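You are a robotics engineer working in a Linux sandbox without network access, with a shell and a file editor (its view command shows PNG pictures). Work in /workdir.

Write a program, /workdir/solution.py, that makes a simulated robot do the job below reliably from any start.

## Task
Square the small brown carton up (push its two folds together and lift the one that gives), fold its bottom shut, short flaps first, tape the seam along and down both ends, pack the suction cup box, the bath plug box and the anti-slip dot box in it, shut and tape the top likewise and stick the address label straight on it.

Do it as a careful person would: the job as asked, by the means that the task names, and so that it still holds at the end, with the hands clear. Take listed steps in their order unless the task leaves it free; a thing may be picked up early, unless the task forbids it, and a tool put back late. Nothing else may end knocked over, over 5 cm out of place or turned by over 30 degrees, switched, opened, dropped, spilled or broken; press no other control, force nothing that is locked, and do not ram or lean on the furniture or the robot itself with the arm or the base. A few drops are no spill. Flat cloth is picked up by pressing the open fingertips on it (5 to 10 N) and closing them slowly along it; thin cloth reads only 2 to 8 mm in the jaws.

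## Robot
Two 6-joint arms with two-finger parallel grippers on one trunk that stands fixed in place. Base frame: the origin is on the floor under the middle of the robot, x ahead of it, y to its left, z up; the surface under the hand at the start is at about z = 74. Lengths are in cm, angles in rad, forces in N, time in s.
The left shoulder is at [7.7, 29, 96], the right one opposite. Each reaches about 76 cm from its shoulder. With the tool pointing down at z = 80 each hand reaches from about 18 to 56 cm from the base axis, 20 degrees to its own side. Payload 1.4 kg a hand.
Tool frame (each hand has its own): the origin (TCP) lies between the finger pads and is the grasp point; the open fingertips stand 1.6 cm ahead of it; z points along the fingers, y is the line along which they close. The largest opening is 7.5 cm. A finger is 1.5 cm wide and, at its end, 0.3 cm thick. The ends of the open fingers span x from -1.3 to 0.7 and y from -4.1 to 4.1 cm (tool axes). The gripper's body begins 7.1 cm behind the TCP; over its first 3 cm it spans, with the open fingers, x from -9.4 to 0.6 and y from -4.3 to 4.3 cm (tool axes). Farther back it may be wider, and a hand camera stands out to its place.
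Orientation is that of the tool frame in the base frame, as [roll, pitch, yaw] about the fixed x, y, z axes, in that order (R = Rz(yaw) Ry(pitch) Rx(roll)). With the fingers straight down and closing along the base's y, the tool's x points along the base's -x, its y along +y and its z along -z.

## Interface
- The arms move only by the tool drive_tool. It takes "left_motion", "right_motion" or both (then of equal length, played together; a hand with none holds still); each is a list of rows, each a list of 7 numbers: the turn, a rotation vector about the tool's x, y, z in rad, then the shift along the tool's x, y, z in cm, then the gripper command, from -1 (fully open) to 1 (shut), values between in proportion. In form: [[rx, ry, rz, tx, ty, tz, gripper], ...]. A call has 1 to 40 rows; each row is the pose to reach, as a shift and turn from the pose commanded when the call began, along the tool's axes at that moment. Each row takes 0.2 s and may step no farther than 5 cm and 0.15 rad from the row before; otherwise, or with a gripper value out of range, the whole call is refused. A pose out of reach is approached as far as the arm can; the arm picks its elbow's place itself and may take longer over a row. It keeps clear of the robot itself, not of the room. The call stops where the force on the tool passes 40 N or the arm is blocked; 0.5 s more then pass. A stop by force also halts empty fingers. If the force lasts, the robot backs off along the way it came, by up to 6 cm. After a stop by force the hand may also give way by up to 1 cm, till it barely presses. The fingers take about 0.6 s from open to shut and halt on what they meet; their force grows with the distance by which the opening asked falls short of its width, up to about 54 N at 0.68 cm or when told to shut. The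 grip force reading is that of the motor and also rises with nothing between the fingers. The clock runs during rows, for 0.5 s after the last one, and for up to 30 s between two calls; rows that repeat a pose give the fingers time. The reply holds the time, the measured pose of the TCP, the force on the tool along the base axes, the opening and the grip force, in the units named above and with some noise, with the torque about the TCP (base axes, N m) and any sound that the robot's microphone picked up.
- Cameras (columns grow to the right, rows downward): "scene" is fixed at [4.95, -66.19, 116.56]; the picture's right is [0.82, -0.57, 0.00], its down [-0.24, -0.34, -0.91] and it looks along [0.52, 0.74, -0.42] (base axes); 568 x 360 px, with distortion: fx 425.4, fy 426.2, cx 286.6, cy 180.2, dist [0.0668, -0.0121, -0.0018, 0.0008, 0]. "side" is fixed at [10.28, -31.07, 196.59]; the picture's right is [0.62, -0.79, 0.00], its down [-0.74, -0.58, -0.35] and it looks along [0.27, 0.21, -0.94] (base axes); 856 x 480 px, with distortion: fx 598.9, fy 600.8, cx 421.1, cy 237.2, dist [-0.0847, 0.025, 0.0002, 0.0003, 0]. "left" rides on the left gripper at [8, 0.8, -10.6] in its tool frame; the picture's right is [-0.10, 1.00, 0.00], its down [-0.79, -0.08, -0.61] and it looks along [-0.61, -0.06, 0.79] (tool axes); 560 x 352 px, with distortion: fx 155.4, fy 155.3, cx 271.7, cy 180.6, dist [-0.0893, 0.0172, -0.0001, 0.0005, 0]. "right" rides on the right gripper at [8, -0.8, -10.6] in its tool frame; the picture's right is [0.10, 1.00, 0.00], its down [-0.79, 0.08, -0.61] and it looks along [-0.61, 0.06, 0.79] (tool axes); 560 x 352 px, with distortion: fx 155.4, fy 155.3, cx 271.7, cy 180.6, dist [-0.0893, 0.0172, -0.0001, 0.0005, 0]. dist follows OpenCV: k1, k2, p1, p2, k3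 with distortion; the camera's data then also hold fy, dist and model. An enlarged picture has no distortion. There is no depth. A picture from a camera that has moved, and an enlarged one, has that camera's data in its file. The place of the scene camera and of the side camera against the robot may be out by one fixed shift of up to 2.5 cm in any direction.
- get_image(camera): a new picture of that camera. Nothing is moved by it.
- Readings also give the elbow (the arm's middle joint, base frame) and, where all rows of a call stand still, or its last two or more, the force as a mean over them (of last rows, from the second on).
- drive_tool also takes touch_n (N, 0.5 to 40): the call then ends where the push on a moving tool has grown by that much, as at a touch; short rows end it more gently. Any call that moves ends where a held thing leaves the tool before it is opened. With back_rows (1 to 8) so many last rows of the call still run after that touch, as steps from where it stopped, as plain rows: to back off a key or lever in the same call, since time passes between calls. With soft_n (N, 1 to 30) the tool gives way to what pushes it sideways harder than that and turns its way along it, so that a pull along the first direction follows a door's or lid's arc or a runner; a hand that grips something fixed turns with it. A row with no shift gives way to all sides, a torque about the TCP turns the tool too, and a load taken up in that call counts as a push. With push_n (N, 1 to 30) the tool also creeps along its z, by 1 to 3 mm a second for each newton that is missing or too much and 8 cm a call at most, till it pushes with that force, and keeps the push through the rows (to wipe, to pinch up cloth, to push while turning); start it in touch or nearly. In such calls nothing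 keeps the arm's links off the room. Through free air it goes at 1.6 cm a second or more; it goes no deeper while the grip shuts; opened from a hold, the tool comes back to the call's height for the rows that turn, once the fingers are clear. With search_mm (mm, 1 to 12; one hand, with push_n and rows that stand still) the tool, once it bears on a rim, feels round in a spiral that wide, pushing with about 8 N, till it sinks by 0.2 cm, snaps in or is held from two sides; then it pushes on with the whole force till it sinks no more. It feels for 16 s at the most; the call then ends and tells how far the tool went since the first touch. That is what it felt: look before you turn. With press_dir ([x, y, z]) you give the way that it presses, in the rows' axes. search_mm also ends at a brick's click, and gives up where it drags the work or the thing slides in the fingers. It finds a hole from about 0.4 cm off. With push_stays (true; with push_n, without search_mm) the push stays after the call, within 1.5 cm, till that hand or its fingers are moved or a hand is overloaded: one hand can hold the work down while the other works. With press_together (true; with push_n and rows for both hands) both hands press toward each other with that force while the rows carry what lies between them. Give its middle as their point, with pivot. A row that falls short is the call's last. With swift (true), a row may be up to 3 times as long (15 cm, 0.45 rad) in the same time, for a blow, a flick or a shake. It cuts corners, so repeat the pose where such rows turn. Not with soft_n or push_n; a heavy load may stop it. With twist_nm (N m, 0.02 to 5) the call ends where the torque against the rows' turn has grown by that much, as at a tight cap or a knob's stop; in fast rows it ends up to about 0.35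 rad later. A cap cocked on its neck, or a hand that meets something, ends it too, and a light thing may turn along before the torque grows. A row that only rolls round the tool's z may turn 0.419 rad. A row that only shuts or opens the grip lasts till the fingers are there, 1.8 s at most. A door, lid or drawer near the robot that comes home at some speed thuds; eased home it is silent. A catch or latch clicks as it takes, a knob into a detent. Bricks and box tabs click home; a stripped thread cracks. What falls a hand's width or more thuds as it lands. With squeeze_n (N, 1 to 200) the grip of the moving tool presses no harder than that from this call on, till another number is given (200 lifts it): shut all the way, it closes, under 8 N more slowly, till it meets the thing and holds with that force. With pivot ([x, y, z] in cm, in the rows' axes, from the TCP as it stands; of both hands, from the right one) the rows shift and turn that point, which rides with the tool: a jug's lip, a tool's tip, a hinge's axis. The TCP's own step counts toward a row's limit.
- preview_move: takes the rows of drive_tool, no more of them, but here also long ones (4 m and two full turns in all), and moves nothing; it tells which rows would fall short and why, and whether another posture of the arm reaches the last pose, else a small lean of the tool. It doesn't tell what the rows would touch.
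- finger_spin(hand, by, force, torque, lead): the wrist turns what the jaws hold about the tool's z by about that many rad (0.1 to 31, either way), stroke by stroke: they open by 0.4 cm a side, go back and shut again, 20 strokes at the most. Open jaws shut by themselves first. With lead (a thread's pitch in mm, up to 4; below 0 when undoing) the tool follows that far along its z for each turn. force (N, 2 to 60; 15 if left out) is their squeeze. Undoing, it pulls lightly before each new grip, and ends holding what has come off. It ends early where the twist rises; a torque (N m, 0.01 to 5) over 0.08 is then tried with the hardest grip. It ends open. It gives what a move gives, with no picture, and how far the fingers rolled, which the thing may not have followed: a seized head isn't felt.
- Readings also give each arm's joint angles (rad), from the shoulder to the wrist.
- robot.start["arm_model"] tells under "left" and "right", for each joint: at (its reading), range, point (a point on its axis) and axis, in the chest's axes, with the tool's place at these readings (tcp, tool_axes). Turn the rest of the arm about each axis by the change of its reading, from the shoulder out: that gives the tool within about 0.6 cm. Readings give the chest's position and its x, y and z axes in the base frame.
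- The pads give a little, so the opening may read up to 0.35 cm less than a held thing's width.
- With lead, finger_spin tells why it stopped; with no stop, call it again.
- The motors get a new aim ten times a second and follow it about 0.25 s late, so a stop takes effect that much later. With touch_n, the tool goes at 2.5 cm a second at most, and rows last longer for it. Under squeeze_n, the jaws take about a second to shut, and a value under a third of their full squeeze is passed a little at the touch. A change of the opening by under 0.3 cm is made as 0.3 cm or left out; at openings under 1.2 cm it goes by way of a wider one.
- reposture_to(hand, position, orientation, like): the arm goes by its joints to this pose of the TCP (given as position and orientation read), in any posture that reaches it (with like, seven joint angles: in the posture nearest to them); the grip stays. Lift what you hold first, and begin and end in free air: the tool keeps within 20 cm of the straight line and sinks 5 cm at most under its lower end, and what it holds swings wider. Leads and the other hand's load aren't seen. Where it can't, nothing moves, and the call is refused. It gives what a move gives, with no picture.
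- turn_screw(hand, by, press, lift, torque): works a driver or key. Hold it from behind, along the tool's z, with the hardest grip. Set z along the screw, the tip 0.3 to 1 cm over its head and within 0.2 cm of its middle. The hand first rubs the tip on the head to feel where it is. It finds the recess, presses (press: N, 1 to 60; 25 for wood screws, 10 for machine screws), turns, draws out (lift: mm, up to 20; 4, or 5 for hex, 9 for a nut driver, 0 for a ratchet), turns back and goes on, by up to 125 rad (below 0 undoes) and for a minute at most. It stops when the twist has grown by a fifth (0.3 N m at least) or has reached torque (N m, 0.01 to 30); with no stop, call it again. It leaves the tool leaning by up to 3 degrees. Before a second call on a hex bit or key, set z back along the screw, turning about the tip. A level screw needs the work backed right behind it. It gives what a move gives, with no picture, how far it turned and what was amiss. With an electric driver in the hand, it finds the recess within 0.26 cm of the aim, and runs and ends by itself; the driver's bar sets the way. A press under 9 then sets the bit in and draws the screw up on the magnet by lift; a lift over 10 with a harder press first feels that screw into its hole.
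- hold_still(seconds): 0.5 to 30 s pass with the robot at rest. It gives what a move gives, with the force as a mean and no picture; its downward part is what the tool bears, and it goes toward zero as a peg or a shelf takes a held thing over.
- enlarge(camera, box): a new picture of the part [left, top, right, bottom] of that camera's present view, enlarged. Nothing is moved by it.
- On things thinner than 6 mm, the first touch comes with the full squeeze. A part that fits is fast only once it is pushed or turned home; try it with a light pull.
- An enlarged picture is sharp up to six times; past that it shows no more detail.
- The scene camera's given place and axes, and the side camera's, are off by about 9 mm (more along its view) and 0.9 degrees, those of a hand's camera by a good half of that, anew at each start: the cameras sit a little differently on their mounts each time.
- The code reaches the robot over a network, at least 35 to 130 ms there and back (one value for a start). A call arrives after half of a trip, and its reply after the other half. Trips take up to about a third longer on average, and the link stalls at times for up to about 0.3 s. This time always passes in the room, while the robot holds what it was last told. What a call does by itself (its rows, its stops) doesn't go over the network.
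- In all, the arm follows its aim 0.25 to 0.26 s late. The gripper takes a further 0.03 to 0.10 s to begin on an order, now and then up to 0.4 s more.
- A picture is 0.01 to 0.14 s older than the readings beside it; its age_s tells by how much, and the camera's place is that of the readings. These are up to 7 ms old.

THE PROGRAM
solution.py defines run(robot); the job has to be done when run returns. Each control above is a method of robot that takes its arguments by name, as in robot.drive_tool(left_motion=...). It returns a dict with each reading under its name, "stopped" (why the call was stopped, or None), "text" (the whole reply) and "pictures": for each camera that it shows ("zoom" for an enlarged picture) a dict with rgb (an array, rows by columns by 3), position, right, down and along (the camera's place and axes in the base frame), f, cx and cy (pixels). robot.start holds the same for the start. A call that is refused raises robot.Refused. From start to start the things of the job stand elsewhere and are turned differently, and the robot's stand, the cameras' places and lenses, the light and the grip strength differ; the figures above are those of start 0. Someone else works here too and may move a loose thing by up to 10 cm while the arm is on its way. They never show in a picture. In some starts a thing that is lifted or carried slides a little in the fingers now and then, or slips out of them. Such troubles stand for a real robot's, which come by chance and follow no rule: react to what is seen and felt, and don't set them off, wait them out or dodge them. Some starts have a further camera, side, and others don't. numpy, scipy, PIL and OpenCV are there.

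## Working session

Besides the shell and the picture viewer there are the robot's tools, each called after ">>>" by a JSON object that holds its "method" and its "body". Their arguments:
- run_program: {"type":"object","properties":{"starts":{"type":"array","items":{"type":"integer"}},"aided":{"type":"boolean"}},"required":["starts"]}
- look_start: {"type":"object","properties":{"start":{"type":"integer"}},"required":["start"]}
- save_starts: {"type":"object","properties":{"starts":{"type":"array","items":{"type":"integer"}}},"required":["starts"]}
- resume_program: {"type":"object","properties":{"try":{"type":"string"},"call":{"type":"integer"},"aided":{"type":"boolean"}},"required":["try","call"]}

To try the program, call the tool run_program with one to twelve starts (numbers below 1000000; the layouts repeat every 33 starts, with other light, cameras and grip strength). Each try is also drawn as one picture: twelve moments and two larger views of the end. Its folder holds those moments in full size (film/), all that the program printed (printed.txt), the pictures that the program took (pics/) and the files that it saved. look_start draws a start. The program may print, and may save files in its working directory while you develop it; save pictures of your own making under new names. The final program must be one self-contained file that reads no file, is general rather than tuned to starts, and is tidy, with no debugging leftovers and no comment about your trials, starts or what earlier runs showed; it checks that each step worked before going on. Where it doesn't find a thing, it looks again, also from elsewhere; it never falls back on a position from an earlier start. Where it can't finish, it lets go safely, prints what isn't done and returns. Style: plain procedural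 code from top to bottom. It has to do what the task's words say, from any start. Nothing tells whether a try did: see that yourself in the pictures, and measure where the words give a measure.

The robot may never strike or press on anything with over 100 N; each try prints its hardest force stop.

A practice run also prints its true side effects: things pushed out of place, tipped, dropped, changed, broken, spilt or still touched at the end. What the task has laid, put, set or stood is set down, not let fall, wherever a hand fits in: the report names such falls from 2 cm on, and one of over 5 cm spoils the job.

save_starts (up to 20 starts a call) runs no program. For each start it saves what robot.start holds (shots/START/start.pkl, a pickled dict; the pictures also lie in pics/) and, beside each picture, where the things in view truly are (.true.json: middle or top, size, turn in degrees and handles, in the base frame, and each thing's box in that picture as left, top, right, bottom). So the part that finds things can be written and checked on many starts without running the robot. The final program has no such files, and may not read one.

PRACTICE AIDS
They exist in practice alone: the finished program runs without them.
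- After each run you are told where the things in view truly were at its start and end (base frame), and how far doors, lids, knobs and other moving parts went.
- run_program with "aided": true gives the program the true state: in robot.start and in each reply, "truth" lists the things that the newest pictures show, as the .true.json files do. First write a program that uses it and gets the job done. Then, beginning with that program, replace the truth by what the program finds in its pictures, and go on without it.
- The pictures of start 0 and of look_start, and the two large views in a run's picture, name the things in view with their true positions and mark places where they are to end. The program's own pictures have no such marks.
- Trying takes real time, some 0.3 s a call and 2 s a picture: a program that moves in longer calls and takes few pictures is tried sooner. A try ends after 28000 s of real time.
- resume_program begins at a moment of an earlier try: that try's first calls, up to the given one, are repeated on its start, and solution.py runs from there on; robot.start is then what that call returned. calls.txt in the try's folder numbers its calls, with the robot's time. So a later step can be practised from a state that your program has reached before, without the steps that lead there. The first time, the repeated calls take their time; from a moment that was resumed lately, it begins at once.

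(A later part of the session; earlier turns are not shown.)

```bash
cd /workdir && cat src/40_fold.py src/65_pack.py src/80_job.py
```

```text
# ---------------------------------------------------------------- folding the flaps

PUSH_RADIUS = 6.2  # a fingertip bears on a flap this far from its hinge
PALM_REACH, PALM_HEIGHT = 4.8, 4.6  # how far in and how high a fingertip holds a half folded long flap


def on_flap(C, theta, side, angle, along=0.0, off=0.3):
    """A point on a flap's outer face and the way to push it shut."""
    hinge, axis, out, normal, _ = flap(side, theta, angle)
    radius = np.interp(angle, (40, 90, 130), (PUSH_RADIUS, 5.0, 5.9))
    return at(C, hinge + out * radius + normal * off + axis * along), -C[:3, :3] @ normal


def sides_for(C, theta, sides):
    """Which hand takes which of two opposite flaps."""
    return dict(zip(HANDS, sorted(sides, key=lambda side: -at(C, wall(side, theta)[0]) @ vec(0.2, 1, 0))))


def push_flaps(robot, pose, angles, force):
    """Fold two flaps toward each other; `pose` gives a hand's pose, its touching point and the way to push at an angle."""
    forces = dict.fromkeys(HANDS, force)
    for angle in angles:
        for _ in range(3):
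            wanted = {hand: pose(hand, angle) for hand in HANDS}
            share = np.interp(angle, (0, 30, 90), (0, 0.7, 1))
            move_both(robot, *[[bearing(hand, T, way * forces[hand] * share, point)] for hand, (T, point, way) in wanted.items()], cm=1.2)
            lags = {hand: (at(T, point) - at(S["pose"][hand], point)) @ way for hand, (T, point, way) in wanted.items()}
            forces = {hand: float(np.clip(forces[hand] + 2.0 * lags[hand], 2.0, 16.0)) for hand in HANDS}
            if sum(lags.values()) < 1.6:
                break
    return sum(lags.values()) / 2


def short_flap_pose(C, theta, side, hold, angle, off=0.3):
    """The open hand folds a short flap with its inner finger; the outer one ends outside the wall."""
    along, sign, splay, lean_high, lean_low = hold
    point, way = on_flap(C, theta, side, angle, along, off)
    _, axis, normal, _, _ = wall(side, theta)
    axis, normal = C[:3, :3] @ axis, C[:3, :3] @ normal
    lean = np.interp(angle, (45, 120), (lean_high, lean_low))
    z = -UP * cos(lean) - sign * axis * sin(lean) - normal * sin(splay)
    T = tool(point, z, cross(normal, z) * np.sign(cross(normal, z) @ axis) * sign)
    finger = vec(0, -3.9 * np.sign(T[:3, 1] @ normal), 1.6)
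    return tip_at(point, T[:3, :3], finger), finger, way


def plan_short_flaps(C, theta):
    """The hold of each hand with the most room to spare, and that room."""
    who, far, best = sides_for(C, theta, (LEFT, RIGHT)), fixtures(), (-9.0, None)
    angles = (0, 45, 90, 130)
    near = [packed(carton_blocks(C, theta, (0, 0, a, a))) for a in angles]
    for along in (-3.5, 3.5):
        found = {}
        for hand, side in who.items():
            options = []
            for sign in (1, -1):
                for splay in (0, 12):
                    def spare(lean, keys):
                        return min(margin(hand, short_flap_pose(C, theta, side, (along, sign, splay, lean, lean), angles[k], 2.5 if k == 0 else 0.8)[0],
                                          far, near[k], 7.5, FINGERS) for k in keys)
                    high = max((min(spare(lean, (0, 1)), 1.5) - abs(lean) / 100, lean) for lean in range(-40, 41, 10))
                    low = max((min(spare(lean, (2, 3)), 1.5) - abs(lean) / 100, lean) for lean in range(-20, 21, 5))
                    options.append((min(high[0], low[0]) - splay / 100, (along, sign, splay, high[1], low[1])))
            found[hand] = max(options)
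        worth = min(worth for worth, _ in found.values())
        if worth > best[0]:
            best = worth, {hand: hold for hand, (_, hold) in found.items()}
    return best


def fold_short_flaps(robot):
    """Fold both short flaps in and squeeze each against its wall, so that they stay down."""
    who = sides_for(*carton(), (LEFT, RIGHT))
    worth, holds = plan_short_flaps(*carton())
    log("! short", float(worth), *holds.values())  #DEV

    def pose(hand, angle, off=0.3):
        return short_flap_pose(*carton(), who[hand], holds[hand], angle, off)

    travel_both(robot, {hand: pose(hand, 0, 2.5)[0] for hand in HANDS}, dict.fromkeys(HANDS, OPEN))
    confirm(robot, "carton")
    push_flaps(robot, pose, (15, 30, 45, 60, 75, 90, 110, 130), 6.0)
    pressed = {hand: bearing(hand, pose(hand, 130)[0], -UP * 3) for hand in HANDS}
    drive(robot, {hand: line(S["aim"][hand], pressed[hand], least=8) for hand in HANDS}, dict.fromkeys(HANDS, gap_command(1.2)))
    wait(robot, 4)
    carton_state(robot, "pinched")  #DEV
    drive(robot, {hand: [pose(hand, 130)[0]] * 3 for hand in HANDS}, dict.fromkeys(HANDS, OPEN))
    move_both(robot, *[[pose(hand, angle)[0] for angle in (110, 90, 70, 50)] for hand in HANDS], cm=1.5)
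    numbers_of("carton")[SHORT_FLAPS] = 105
    look(robot, "carton", [carton_but(SHORT_FLAPS, angles) for angles in ((65, 65), (100, 20), (20, 100))])
    if numbers_of("carton")[SHORT_FLAPS].min() < 78:
        raise Failed("the short flaps do not stay down")


def palm_pose(C, theta, side, hold, inward, height):
    """The open hand leans away from a flap: its upper fingertip folds the flap, its lower one comes to rest on the wall."""
    sign, splay, lean = hold
    hinge, axis, _, normal, _ = flap(side, theta, 0)
    axis, normal = C[:3, :3] @ axis, C[:3, :3] @ normal
    y = sign * (normal * cos(splay) - UP * sin(splay))
    z = -(UP * cos(splay) + normal * sin(splay)) * cos(lean) + axis * sin(lean)
    finger = vec(0, -sign * (palm_gap(splay) + 0.3) / 2, 1.6)
    return tool(at(C, hinge) + normal * (CARD / 2 + 0.2 - inward) + UP * height, z, cross(y, z), finger), finger, normal


def palm_gap(splay):
    return min(7.5, PALM_REACH / cos(splay) - 0.3)


def plan_long_flaps(C, theta):
    """The hold of each hand with the most room to spare, and that room."""
    who, far = sides_for(C, theta, (FAR, NEAR)), fixtures()
    stages = ((-2.5, PALM_HEIGHT, 0), (PALM_REACH, PALM_HEIGHT, 45), (PALM_REACH, 0, 90))
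    near = [packed(carton_blocks(C, theta, (a, a, 90, 90))) for _, _, a in stages]
    found = {}
    for hand, side in who.items():
        options = []
        for hold in [(sign, splay, lean) for sign in (1, -1) for splay in (30, 35, 40, 45, 50) for lean in range(-60, 61, 10)]:
            spare = min(margin(hand, palm_pose(C, theta, side, hold, inward, height)[0], far, blocks, palm_gap(hold[1]), TIPS)
                        for (inward, height, _), blocks in zip(stages, near))
            if spare > -1:
                T, finger, _ = palm_pose(C, theta, side, hold, PALM_REACH, 0)
                spare = min(spare, margin(hand, bearing(hand, T, -UP * 10, finger), far, None, 7.5) - 0.5)
            options.append((min(spare, 1.5) - abs(hold[2]) / 150 + (hold[1] - 50) / 30, hold))
        found[hand] = max(options)
    return min(worth for worth, _ in found.values()), {hand: hold for hand, (_, hold) in found.items()}


def fold_long_flaps(robot):
    """Crease both long flaps shut; they spring half open again."""
    who = sides_for(*carton(), (FAR, NEAR))
    worth, holds = plan_long_flaps(*carton())
    log("! long", float(worth), *holds.values())  #DEV

    def pose(hand, inward, height):
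        return palm_pose(*carton(), who[hand], holds[hand], inward, height)

    def push(inward, height, squeeze, down):
        goals = {hand: pose(hand, inward, height) for hand in HANDS}
        move_both(robot, *[[bearing(hand, T, -normal * squeeze - UP * down, finger)] for hand, (T, finger, normal) in goals.items()], cm=1.0)
        lags = [at(S["pose"][hand], finger) - at(T, finger) for hand, (T, finger, _) in goals.items()]
        height in (4.6, 5.0, 2.5) or carton_state(robot, "push %s %d" % (height, squeeze))  #DEV
        return sum(lag @ normal for lag, (_, _, normal) in zip(lags, goals.values()))

    travel_both(robot, {hand: pose(hand, -2.5, PALM_HEIGHT)[0] for hand in HANDS}, {hand: gap_command(palm_gap(holds[hand][1])) for hand in HANDS})
    confirm(robot, "carton")
    push(-0.3, PALM_HEIGHT + 0.4, 0, 0)
    push(2, PALM_HEIGHT, 6, 0)
    for squeeze in (8, 10, 12, 14):
        if push(PALM_REACH, PALM_HEIGHT - 0.2, squeeze, 2.5) < 1.2:
            break
    push(PALM_REACH, 2.5, 4, 7)
    push(PALM_REACH, 0, 2, 10)
    wait(robot, 3)
    move_both(robot, *[[pose(hand, *step)[0] for step in ((PALM_REACH - 0.5, 0), (3.5, 4), (0, 6))] for hand in HANDS], cm=1.0)
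    numbers_of("carton")[LONG_FLAPS] = 50
    look(robot, "carton", [carton_but(LONG_FLAPS, angles) for angles in ((45, 10), (10, 45))])
    if numbers_of("carton")[LONG_FLAPS].min() < 33:
        raise Failed("the long flaps do not stay half shut")
# ---------------------------------------------------------------- packing
# The short flaps swing deep into the carton, so the boxes go in its middle: two side by side, the shortest on the lowest.

PACKING = {  # how far from the middle, away from the arm; how high; by how much the hand is tilted toward the arm
    "suction cup box": (-3.2, 0.0, -2), "anti-slip dot box": (3.6, 0.0, 18), "bath plug box": (3.6, 2.6, 10)}
PACKING_GRIP = (0.3, 4, 0)  # with a box held so, the hand and its camera fit between the short flaps


def stowing(C, hand, name, way):
    """A box's foot on its way in: over the carton, in its middle, over its place and there."""
    (across, height, tilt), out = PACKING[name], np.sign(C[:3, 0] @ (C[:3, 3] - ARM_BASE[hand]))
    raised = GOODS[name][1][1] / 2 * sin(abs(tilt))
    steps = ((0, 18.5, 0), (0, 4.8, 0), (across, 4.2 + raised, tilt), (across, height + raised + 0.3, tilt))
    return [C @ frame(turn((0, -out, 0), tilt) @ turn(UP, 90 * way), (out * x, 0, z + 1.5 * CARD - HIGH / 2)) for x, z, tilt in steps]


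def plan_stowing(C):
    """The room to spare for the hand that reaches best into the carton, that hand, and the end that its camera is to face."""
    far, near, options = fixtures(), packed(carton_blocks(C, 90)), []
    for hand, way in product(HANDS, (1, -1)):
        poses = [F @ box_grip(name, 1, *PACKING_GRIP) for name in PACKING for F in stowing(C, hand, name, way)]
        spare = min(margin(hand, T, far) for T in poses)
        options.append((min([spare] + [margin(hand, T, far, near, 5.0, FINGERS) + 1 for T in poses if spare > 0]), hand, way))
    return max(options)


def packing_hold(hand, name, place, far):
    """The room to spare for taking a box from a place into the carton, and the way round that gives it."""
    return max((grip_room(hand, name, place, box_grip(name, sign, *PACKING_GRIP), far), sign) for sign in (1, -1))


def pack_box(robot, name):
    make_workable(robot, PACKING_NEEDS)
    look(robot, name)
    (_, hand, way), far = plan_stowing(carton()[0]), room(name)
    if packing_hold(hand, name, numbers_of(name), far)[0] < 0.5:
        pass_box(robot, name, lambda place: max(0, packing_hold(hand, name, place, far)[0] - 1))
    sign = packing_hold(hand, name, numbers_of(name), far)[1]
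    take(robot, hand, name, box_grip(name, sign, *PACKING_GRIP))

    def pose(step):
        return stowing(carton()[0], hand, name, way)[step] @ frame(turn(UP, 90 - 90 * sign)) @ grip_of(hand)

    make_way(robot, hand, pose(0), pose(3))
    travel(robot, hand, pose(0))
    look(robot, "carton", free=[other(hand)])
    see_grip(robot, hand)
    move(robot, hand, pose(0), pose(1), pose(2), cm=1.5)
    way_out = [shifted(pose(3), UP * 3), pose(1), pose(0)]
    settle(robot, hand, pose(3))
    release(robot, hand, GOODS[name][1][1] + 0.9)
    del S["things"][name]
    move(robot, hand, *way_out, cm=2)
    snap(robot, "in", cams=(hand,)); boxes_state(robot)  #DEV
# ---------------------------------------------------------------- the job
# Each kind of work on the standing carton has a function that tells how much room there is to spare for it.

BEST_PLACE = vec(42, -8, 46)  # x, y and turn of a standing carton that both arms reach most easily


def short_flap_room(C, theta):
    return plan_short_flaps(C, theta)[0] + 0.3


def closing_room(C, theta):
    spare = taping_room(C, theta)
    return spare if spare < 0 else min(spare, plan_long_flaps(C, theta)[0] + 0.3)


def packing_room(C, _):
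    return plan_stowing(C)[0]


PACKING_NEEDS = [packing_room, short_flap_room, closing_room]


def work_places(needs):
    """The best few places for the standing carton, with a liking each that grows with the count of coming needs met."""
    theta, others, found = np.clip(carton()[1], 86, 110), fixtures("table"), []
    places = [vec(*place) for place in product(range(32, 57, 2), range(-22, 29, 2), range(4, 71, 6))]
    places.sort(key=lambda place: np.linalg.norm((place - BEST_PLACE) / vec(1, 1.5, 3)))
    for count in range(len(needs), 0, -1):
        fitting = []
        for place in places:
            if len(fitting) < 10 and over_table(place) > 8.5 and all(np.abs((place - known) / vec(1, 1, 3)).sum() > 3 for known, liking in fitting if liking > 2 * count - 1.4):
                C = resting(place, STANDING, theta)
                spare = min(1.0, (over_table(place) - 8) / 3, (carton_clearance(C, theta, others) - 1) / 2)
                for need in needs[:count][::-1]:
                    spare = min(spare, need(C, theta)) if spare > 0.1 else 0
                fitting += [(place, 2 * (count - 1 + spare))] * int(spare > 0.1)
        found += fitting
    log("! places", len(found), *["%s %.1f" % f for f in sorted(found, key=lambda pair: -pair[1])[:2]])  #DEV
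    return sorted(found, key=lambda pair: -pair[1])


def make_workable(robot, needs):
    """Stand the carton where the first of its coming needs is met, and if possible the others."""
    look(robot, "carton")
    for least in (0, -0.2, -0.3, -0.3):
        C, theta = carton()
        if C[2, 2] > 0.5 and over_table(C[:3, 3]) > 6 and needs[0](C, theta) > least:
            return
        carry_by_flap(robot, work_places(needs))
    raise Failed("the carton does not stand within reach")


def shut_short_flaps(robot):
    make_workable(robot, [short_flap_room, closing_room])
    fold_short_flaps(robot)


def shut_long_flaps(robot):
    make_workable(robot, [closing_room])
    fold_long_flaps(robot)


def tape(robot):
    look(robot, "carton")
    if "right" not in S["held"]:
        fetch_gun(robot)
    tape_seam(robot)


def lay_down(robot):
    """Lay the carton on its side once its bottom is taped."""
    if not S["lower flaps"]:
        S["lower flaps"], numbers_of("carton")[THETA:] = 90, (180 - carton()[1], 0, 0, 0, 0, UPSIDE_DOWN)
    look(robot, "carton")
    if carton()[0][2, 2] < -0.5:
        topple_carton(robot, work_places(PACKING_NEEDS))
    if carton()[0][2, 2] < -0.5:
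        raise Failed("the carton fell back")


def steps():
    """The job's steps: what each does, its function and that function's arguments."""
    def shutting(end):
        return [("fold the short %s flaps" % end, shut_short_flaps), ("fold the long %s flaps" % end, shut_long_flaps), ("tape the %s" % end, tape)]

    return [("find the things", survey), ("square the carton up", square_up), *shutting("bottom"), ("turn the carton over", lay_down),
            *[("pack the %s" % name, pack_box, name) for name in PACKING], *shutting("top"),
            ("put the tape gun back", return_gun), ("stick the label on", stick_label)]


def free_hand(robot, hand):
    if hand in S["held"] and lost(hand):
        release(robot, hand, 7.5)
    withdraw(robot, hand)
    if hand in S["held"]:
        set_down(robot, hand, S["held"][hand]["numbers"])
    park(robot, hand, standing(other(hand)))


def recover(robot):
    """Get the hands empty and clear after a step went wrong, and see how that left the carton."""
    for action in (lambda: free_hand(robot, "right"), lambda: free_hand(robot, "left"), lambda: look(robot, "carton", carton_guesses())):
        try:
            action()
        except (Failed, robot.Refused) as trouble:
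            print("Could not get clear: %s." % trouble)
            log("!! recover", trouble)  #DEV


def carry_out(robot, todo):
    """Do the steps in turn, each with a few tries; gives those that are left."""
    for done, (title, step, *arguments) in enumerate(todo):
        begin_step(robot, title)  #DEV
        for _ in range(4):
            try:
                step(robot, *arguments)
                break
            except (Failed, robot.Refused) as trouble:
                print("Could not %s: %s." % (title, trouble))
                log("!! FAILED", title, trouble)  #DEV
                recover(robot)
        else:
            return todo[done:]
    return []
```

```bash
cd /workdir && cat src/50_turn.py src/70_label.py src/99_main.py && cat exp/all.py b.py
```

```text
# ---------------------------------------------------------------- turning the carton
# A place is x, y and turn; places to choose from come with a liking each.

PROPPED = -126  # tilted so far, the carton leans on the left fingers by its own weight


def carried(C, theta, place, t):
    """The carton at the share t of its way from C to standing at a place."""
    lying = C[2, 2] < 0.5
    x, y = C[:2, 3] + (place[:2] - C[:2, 3]) * np.interp(t, (0.05, 0.75), (0, 1))
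    yaw = np.interp(t, (0.1, 0.85), (wrap(yaw_of(C[:3, 1]) - 90), place[2]))
    hover = np.interp(t, (0, 0.15, 0.9, 1), (0, 1.8, 1.8, -0.2) if lying else (0, 0.4, 0.4, 0))
    return resting((x, y, yaw), np.interp(t, (0.05, 0.9), (LYING * lying, STANDING)), theta, hover)


def carton_clearance(C, theta, others):
    """How far the carton's outline stays from other things."""
    corners = at(C, carton_corners(theta))
    points = np.vstack([np.linspace(corners[i], corners[j], 9) for i, j in EDGES])
    return distances(np.column_stack([points, np.zeros(len(points))]), others).min()


def flap_grip(C, theta, grip, bend, bent=True, back=0.0):
    """Tool pose that pinches a flap which is bent outward by `bend`, or is about to be."""
    side, along, slant, sign = grip
    hinge, axis, out, normal, _ = flap(side, theta, -bend)
    z = axis * sin(slant) - out * cos(slant)
    return C @ tool(hinge + axis * along + (out if bent else UP) * 5.8 - z * back, z, cross(sign * normal, z))


def plan_pinch(C, theta, places):
    """The worth, hand, grip, bend and place of the best way to carry the carton by a flap to one of some places, or else toward them."""
    far, others, best, lying = fixtures(), fixtures("table"), (-9.0,), C[2, 2] < 0.5
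    here = vec(*C[:2, 3], wrap(yaw_of(C[:3, 1]) - 90))
    halfway = [here + off for off in product((0, -5, 5), (0, -7, 7), (0, -20, 20)) if over_table(C[:3, 3] + (*off[:2], 0)) > 7]
    halfway = [(place, -0.3 - np.linalg.norm((place - places[0][0]) / vec(1, 1, 4)) / 30) for place in halfway]
    near = {side: carton_blocks(np.eye(4), theta, without=side) for side in (FAR, NEAR)}
    stops = [(place, min(2.0, min(carton_clearance(B, theta, others) for B in frames) + 0.5), liking, frames) for place, liking in places + halfway
             for frames in [[carried(C, theta, place, t) for t in (1, 0.9, 0.7, 0.45, 0.25)]]]

    def spare(hand, B, grip, gap, *bending):
        return margin(hand, flap_grip(B, theta, grip, *bending), far, packed([(B @ T, half) for T, half, _ in near[grip[0]]]), gap, 0)

    for hand, *grip in product(HANDS, (FAR,) if lying else (FAR, NEAR), (0, -3.5, 3.5), (0, -15, 15, -30, 30, -45, 45), (1, -1)):
        for bend in (15, 25, 35, 45) if lying else (0,):
            worth = min(2.0, spare(hand, C, grip, 6.0, bend, False), spare(hand, C, grip, 6.0, bend, False, 4) + 0.5, spare(hand, C, grip, 0.4, bend))
            if worth > 0.6:
                break
        for place, clearance, liking, frames in stops:
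            least, bonus = min(worth, clearance), liking - bend / 40 - (grip[2] / 55) ** 2
            for B in frames:
                if least >= 0.3 and least + bonus > best[0]:
                    least = min(least, spare(hand, B, grip, 0.4, 0))
            if least >= 0.3 and least + bonus > best[0]:
                best = least + bonus, hand, grip, bend, place
    return best


def pinch_room(C, places):
    """How well the carton could be carried on from C."""
    return plan_pinch(C, 90, [(place, 0) for place, _ in places[:6]])[0] + 1.2 if places else -9.0


def carry_by_flap(robot, places):
    """Take the carton by a flap and stand it at one of some places."""
    if not places:
        raise Failed("there is no place for the carton")
    plan = plan_pinch(*carton(), places)
    if len(plan) == 1:
        raise Failed("no flap to carry the carton by is in reach")
    _, hand, grip, bend, place = plan
    log("! pinch %.1f" % plan[0], *plan[1:])  #DEV
    clear_away(robot, [bulk(carried(*carton(), place, t), carton()[1]) for t in (0.25, 0.45, 0.7, 1)])
    make_way(robot, hand, *[flap_grip(carried(*carton(), place, t), carton()[1], grip, 0) for t in (0.25, 0.7, 1)])
    travel(robot, hand, flap_grip(*carton(), grip, bend, False, 4), gap_command(6))
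    confirm(robot, "carton")
    (C, theta), unmoved = carton(), numbers_of("carton").copy()
    move(robot, hand, flap_grip(C, theta, grip, bend, False))
    drive(robot, {hand: line(S["aim"][hand], flap_grip(C, theta, grip, bend), least=5)}, {hand: SHUT})
    state(robot, "pinched", [hand])  #DEV
    if S["gap"][hand] > 0.12:
        poses = [flap_grip(carried(C, theta, place, t), theta, grip, bend * max(0, 1 - 4 * t)) for t in np.linspace(0.05, 1, 20)]
        move(robot, hand, *[bearing(hand, T, UP) for T in poses], cm=2, rad=0.1)
        state(robot, "set", [hand]); carton_state(robot)  #DEV
    set_grip(robot, hand, gap_command(2.0))
    set_grip(robot, hand, gap_command(6.0))
    numbers_of("carton")[[0, 1, 2, TILT]] = *place, STANDING
    look(robot, "carton", [unmoved], free=())
    withdraw(robot, hand)
    look(robot, "carton", [unmoved])


def toppled(place, t):
    """The carton at the share t of its way from upside down to propped at a place; at 2 it lies."""
    numbers = numbers_of("carton")
    return resting(numbers[PLACE] + (place - numbers[PLACE]) * min(1.0, 2 * t), np.interp(t, (0.4, 1, 2), (UPSIDE_DOWN, PROPPED, LYING)), numbers[THETA])


def wall_touch(hand, hold, place, t, off=0.0):
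    """The shut fingers in the middle of a hand's long wall, and the way to push."""
    C, sign = toppled(place, t), -1 if hand == "left" else 1
    swing, lean = np.add(hold[1], np.subtract(hold[2], hold[1]) * min(1.0, 2 * t))
    level = sign * cross(C[:3, 1], UP) * cos(swing) - C[:3, 1] * sin(swing)
    return tool(at(C, (sign * (WIDE / 2 + CARD + 0.3 + off), 0, 0)), level * cos(lean) - UP * sin(lean), hold[0] * cross(level, UP), TIP), -sign * C[:3, 0]


def letting_down(hold, place):
    """The left hand's poses as it lowers the carton's edge and slides out from under it."""
    T, push = wall_touch("left", hold, place, 1)
    low = shifted(T, UP * (TABLE + 1.0 - at(T, TIP)[2]))
    return low, shifted(low, -unit(push * vec(1, 1, 0)) * 7)


def plan_toppling(places, next_places):
    """The worth, holds and place of the best way to lay the carton down between both hands, from where it can go on to the next places."""
    theta, far, others, best = carton()[1], fixtures(), fixtures("table"), (-9.0,)
    for place, liking in sorted(places, key=lambda pair: -pair[1]):
        worth, holds = min(1.5, min(carton_clearance(toppled(place, t), theta, others) for t in (0.25, 0.5, 1, 2))), {}
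        if worth + liking <= best[0] or worth <= 0:
            continue
        near = {t: packed(carton_blocks(toppled(place, t), theta)) for t in (0, 0.25, 0.5, 1)}
        for hand in HANDS:
            def spare(hold, *stops):
                return min(margin(hand, wall_touch(hand, hold, place, t, off)[0], far, near[t], 0.0, FINGERS) for t, off in stops)

            options = [(-9.0, None)]
            for sign in (1, -1) if worth > 0 and worth + liking > best[0] else ():
                firsts = sorted((min(2.0, spare((sign, aim, aim), (0, 3), (0, 0))) - abs(aim[0]) / 200, aim) for aim in product(range(-60, 61, 20), (15, 30, 45, 60)))
                for last in product((0, 20, -20, 40), (35, 42) if hand == "left" else (30, 45, 60)):
                    least = spare((sign, last, last), (0.5, 0), (1, 0), (1, 3 * (hand == "right")))
                    if hand == "left":
                        least = min([least] + [margin(hand, T, far) + 0.8 for T in letting_down((sign, last, last), place)])
                    options += [(min(start, least, spare((sign, first, last), (0.25, 0))) - abs(last[0]) / 100, (sign, first, last)) for start, first in firsts[-3:] if least > 0]
            worth, holds[hand] = min(worth, max(options)[0]), max(options)[1]
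        for turn_off in (0, 8):
            if worth > 0 and worth + liking > best[0]:
                worth = min(worth, pinch_room(toppled(place + (0, 0, turn_off), 2), next_places) + 0.5)
        if worth > 0 and worth + liking > best[0]:
            best = worth + liking, holds, place
    return best


def topple_carton(robot, next_places):
    """Tip the carton over between both hands and let it down on the left fingers, so that it lies on a long wall."""
    here = numbers_of("carton")[PLACE]
    places = [vec(here[0] + x, here[1] + y, yaw) for x, y, yaw in product(range(-9, 7, 3), range(-10, 16, 5), range(15, 91, 15))]
    plan = plan_toppling([(place, -abs(place[2] - 55) / 70 - np.hypot(*(place - here)[:2]) / 25) for place in places if over_table(place) > 9], next_places)
    if len(plan) == 1:
        raise Failed("no way to turn the carton over is in reach")
    _, holds, place = plan
    log("! topple %.1f" % plan[0], *holds.values(), place.round())  #DEV

    def guide(steps, **options):
        touches = {hand: [(wall_touch(hand, holds[hand], place, t), force) for t, force in steps] for hand in HANDS}
        move_both(robot, *[[bearing(hand, T, push * force) for (T, push), force in touches[hand]] for hand in HANDS], **options)
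        carton_state(robot, "guide %.2f" % steps[-1][0])  #DEV

    clear_away(robot, [bulk(toppled(place, t), carton()[1]) for t in (0.25, 0.5, 1, 2)] + [cube for T in letting_down(holds["left"], place) for cube in cubes(balls("left", T))])
    travel_both(robot, {hand: wall_touch(hand, holds[hand], place, 0, 3)[0] for hand in HANDS}, dict.fromkeys(HANDS, SHUT))
    confirm(robot, "carton")
    guide([(0, 0), (0, 5)], cm=1)
    guide([(t, 5) for t in np.linspace(0.05, 0.5, 10)], cm=1.5, rad=0.08)
    guide([(t, 5) for t in np.linspace(0.55, 1, 10)] + [(1, 0)], cm=1.2, rad=0.08)
    move(robot, "right", wall_touch("right", holds["right"], place, 1, 4)[0])
    move(robot, "left", *letting_down(holds["left"], place), cm=0.7)
    numbers_of("carton")[[0, 1, 2, TILT]] = *place, LYING
    look(robot, "carton", [carton_but(TILT, UPSIDE_DOWN)])
# ---------------------------------------------------------------- the label
# The label's frame: origin in its middle, x from its free end into the feeder, z out of its printed face.

LABEL_LONG, LABEL_WIDE, FEEDER_HIGH = 10.0, 6.0, 7.5
LABEL_HELD = 1.4  # so much of its end lies between the fingers


def feeder_shape(numbers):
    L = on_table(numbers, FEEDER_HIGH)
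    return [block(L @ frame(None, (0, 0, 0.02)), (LABEL_LONG, LABEL_WIDE, 0.04), "white"), block(L @ frame(None, (3.77, 0, -FEEDER_HIGH / 2)), (10.6, 11.7, FEEDER_HIGH), "dark")]


def label_grip(sign, lean, swing, straight=False):
    """Tool pose on the label's end, which it bends by `lean` until the label is free and lies straight."""
    z = vec(cos(swing), sin(swing), 0)
    return frame(turn((0, 1, 0), 0 if straight else lean), (LABEL_HELD - LABEL_LONG / 2, 0, 0)) @ tool((0, 0, 0), z, sign * cross(UP, z), TIP)


def laying(P, key, rise):
    """The left hand while the label's far end is at its place P and the label rises to the fingers at an angle."""
    start = vec(LABEL_HELD - LABEL_LONG / 2, 0, 0)
    lifted = vec(LABEL_LONG / 2, 0, 0) + (LABEL_LONG - LABEL_HELD) * vec(-cos(rise), 0, sin(rise))
    return P @ shifted(label_grip(key[0], 30, key[2]), lifted - start)


def plan_label(B):
    """The room to spare, the grip and the label's place on the carton's top, square to its edges."""
    L, far, best = on_table(numbers_of("feeder"), FEEDER_HIGH), room("feeder", "carton"), (-9.0,)
    feeder, box = packed(parts_of("feeder")[1:]), packed([block(shifted(B, -UP * HIGH / 2), (LONG + 2 * CARD, WIDE + 2 * CARD, HIGH))])
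    places = [(B @ frame(turn(UP, 180), (0, across, 0)), liking) for across, liking in ((3.1, 0), (-3.1, -0.3))] + [(B @ frame(turn(UP, -90)), -1.0)]
    for key in product((1, -1), (15, 25, 35, 45, 55), (0, 15, -15, 30, -30)):
        T = L @ label_grip(*key)
        start = min(2.0, margin("left", T, far, feeder, 3.0), margin("left", shifted(T, -L[:3, 0] * 4), far, feeder, 3.0))
        for P, liking in places if start > 0 else ():
            spare = min([start] + [margin("left", laying(P, key, rise), far, box, 1.2) for rise in (8, 50)])
            worth = spare + liking - key[1] / 40 - abs(key[2]) / 30
            if spare > 0 and worth > best[0]:
                best = worth, key, P
    return best


def dabbing(P, key, along, height=0.0):
    """The right hand's fingertips side by side on the label."""
    return P @ tool((along, 0, height), (-sin(key[1]), sin(key[2]), -cos(key[1])), (key[0], 0, 0), TIP)


def stick_label(robot):
    look(robot, "carton")
    plan = plan_label(seam_frame(carton()[0]))
    if len(plan) == 1:
        raise Failed("the label or its place is out of reach")
    (_, key, P), L = plan, on_table(numbers_of("feeder"), FEEDER_HIGH)
    far, near, left = room("carton"), packed(parts_of("carton")), balls("left", laying(P, key, 8), 1.2)
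    presses = [(min(2.0, *[margin("right", dabbing(P, press, along), far, near, 4.0) for along in (4.5, -4.5)]), press) for press in product((1, -1), (-15, 0, 15, 30), (0, 20, -20))]
    worth, press = max((min(spare, between(left, balls("right", dabbing(P, press, 0), 2.0))) - (abs(press[1] - 15) + abs(press[2])) / 40, press) for spare, press in presses if spare > -1)
    log("! label", plan[:2], worth, press)  #DEV
    T = L @ label_grip(*key)
    make_way(robot, "left", T, laying(P, key, 30))
    travel(robot, "left", shifted(T, -L[:3, 0] * 4), gap_command(3))
    confirm(robot, "feeder")
    L = on_table(numbers_of("feeder"), FEEDER_HIGH)
    T = L @ label_grip(*key)
    settle(robot, "left", T)
    set_grip(robot, "left", SHUT, 5)
    state(robot, "pinched", ["left"]); tr(robot, "address"); snap(robot, "pinched", L[:3, 3], 12, ("scene", "left"))  #DEV
    S["load"]["left"] = np.array([(*at(inv(label_grip(*key, True)), (x, y, 0)), 1.2) for x in (-2, 1, 4) for y in (-2, 2)])
    move(robot, "left", shifted(T, UP * 2), shifted(T, UP * 5 - L[:3, 0]), shifted(T, UP * 10 - L[:3, 0] * 5), cm=0.7)
    state(robot, "peeled", ["left"]); tr(robot, "address"); snap(robot, "peeled", L[:3, 3] + UP * 5, 14, ("scene", "left")); checkpoint(robot, "peeled")  #DEV
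    travel(robot, "left", shifted(laying(P, key, 30), UP * 4))
    tr(robot, "address"); snap(robot, "over", P[:3, 3], 14)  #DEV
    settle(robot, "left", shifted(laying(P, key, 30), UP * 1.5))
    move(robot, "left", *[laying(P, key, rise) for rise in (30, 20, 10)], cm=0.6)
    tr(robot, "address"); snap(robot, "laid", P[:3, 3], 14)  #DEV
    travel(robot, "right", dabbing(P, press, 3.5, 3), gap_command(2))

    def dab(*alongs):
        for along in alongs:
            above = dabbing(P, press, along, 1.5)
            move(robot, "right", above, dabbing(P, press, along), bearing("right", dabbing(P, press, along), -UP * 7), cm=0.8)
            move(robot, "right", *[dabbing(P, press, along), above] * (along != 0.5), cm=0.8) if along != 0.5 else None

    dab(3.5, 0.5)
    tr(robot, "address"); snap(robot, "pressed", P[:3, 3], 14)  #DEV
    del S["load"]["left"]
    set_grip(robot, "left", gap_command(1.3))
    move(robot, "left", shifted(laying(P, key, 10), UP * 0.5 - P[:3, 0] * 4), cm=0.6)
    move(robot, "left", shifted(laying(P, key, 10), UP * 3 - P[:3, 0] * 10))
    move(robot, "right", dabbing(P, press, 0.5), dabbing(P, press, 0.5, 1.5))
    set_grip(robot, "right", gap_command(3.6))
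    dab(-2, -4.2, 0, 2, 4.2)
    tr(robot, "address"); snap(robot, "done", P[:3, 3], 14, ("scene", "right")); log("want", P[:3, 3], yaw_of(P[:3, 0]))  #DEV
def run(robot):
    begin(robot)
    left_over = carry_out(robot, steps())
    print("Not done: %s." % "; ".join(step[0] for step in left_over) if left_over else "The carton is packed, taped and labelled.")
def experiment(robot):
    left = carry_out(robot, steps()[S.get("step", 0):])
    log("LEFT", [s[0] for s in left][:1])
#!/usr/bin/env python3
# usage: b.py exp/NAME.py [RUNNO:CHECKPOINT]  -> builds solution.py for a dev run
import sys,glob,pickle
src="".join(open(f).read()+"\n\n" for f in sorted(glob.glob('/workdir/src/*.py')) if not f.endswith('99_main.py'))
res='RESUME = None\n'; info=dict(start=0,dir=None)
if len(sys.argv)>2:
    r,c=sys.argv[2].split(':'); r,*s=r.split('/'); d=glob.glob(f'/workdir/runs/{int(r):03d}_start{s[0] if s else "*"}')[0]
    b=open(f'{d}/ck_{c}.pkl','rb').read(); res=f'RESUME = {b!r}\n'
    info=dict(start=int(d.split('start')[-1]),dir=d,call=pickle.loads(b)[0])
    print('resume try',d.split('/')[-1],'call',pickle.loads(b)[0])
code=src+open('/workdir/dev.py').read()+res+open(sys.argv[1]).read()
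compile(code,'solution.py','exec')
open('/workdir/solution.py','w').write(code)
pickle.dump(info,open('/workdir/v/last_build.pkl','wb'))
```

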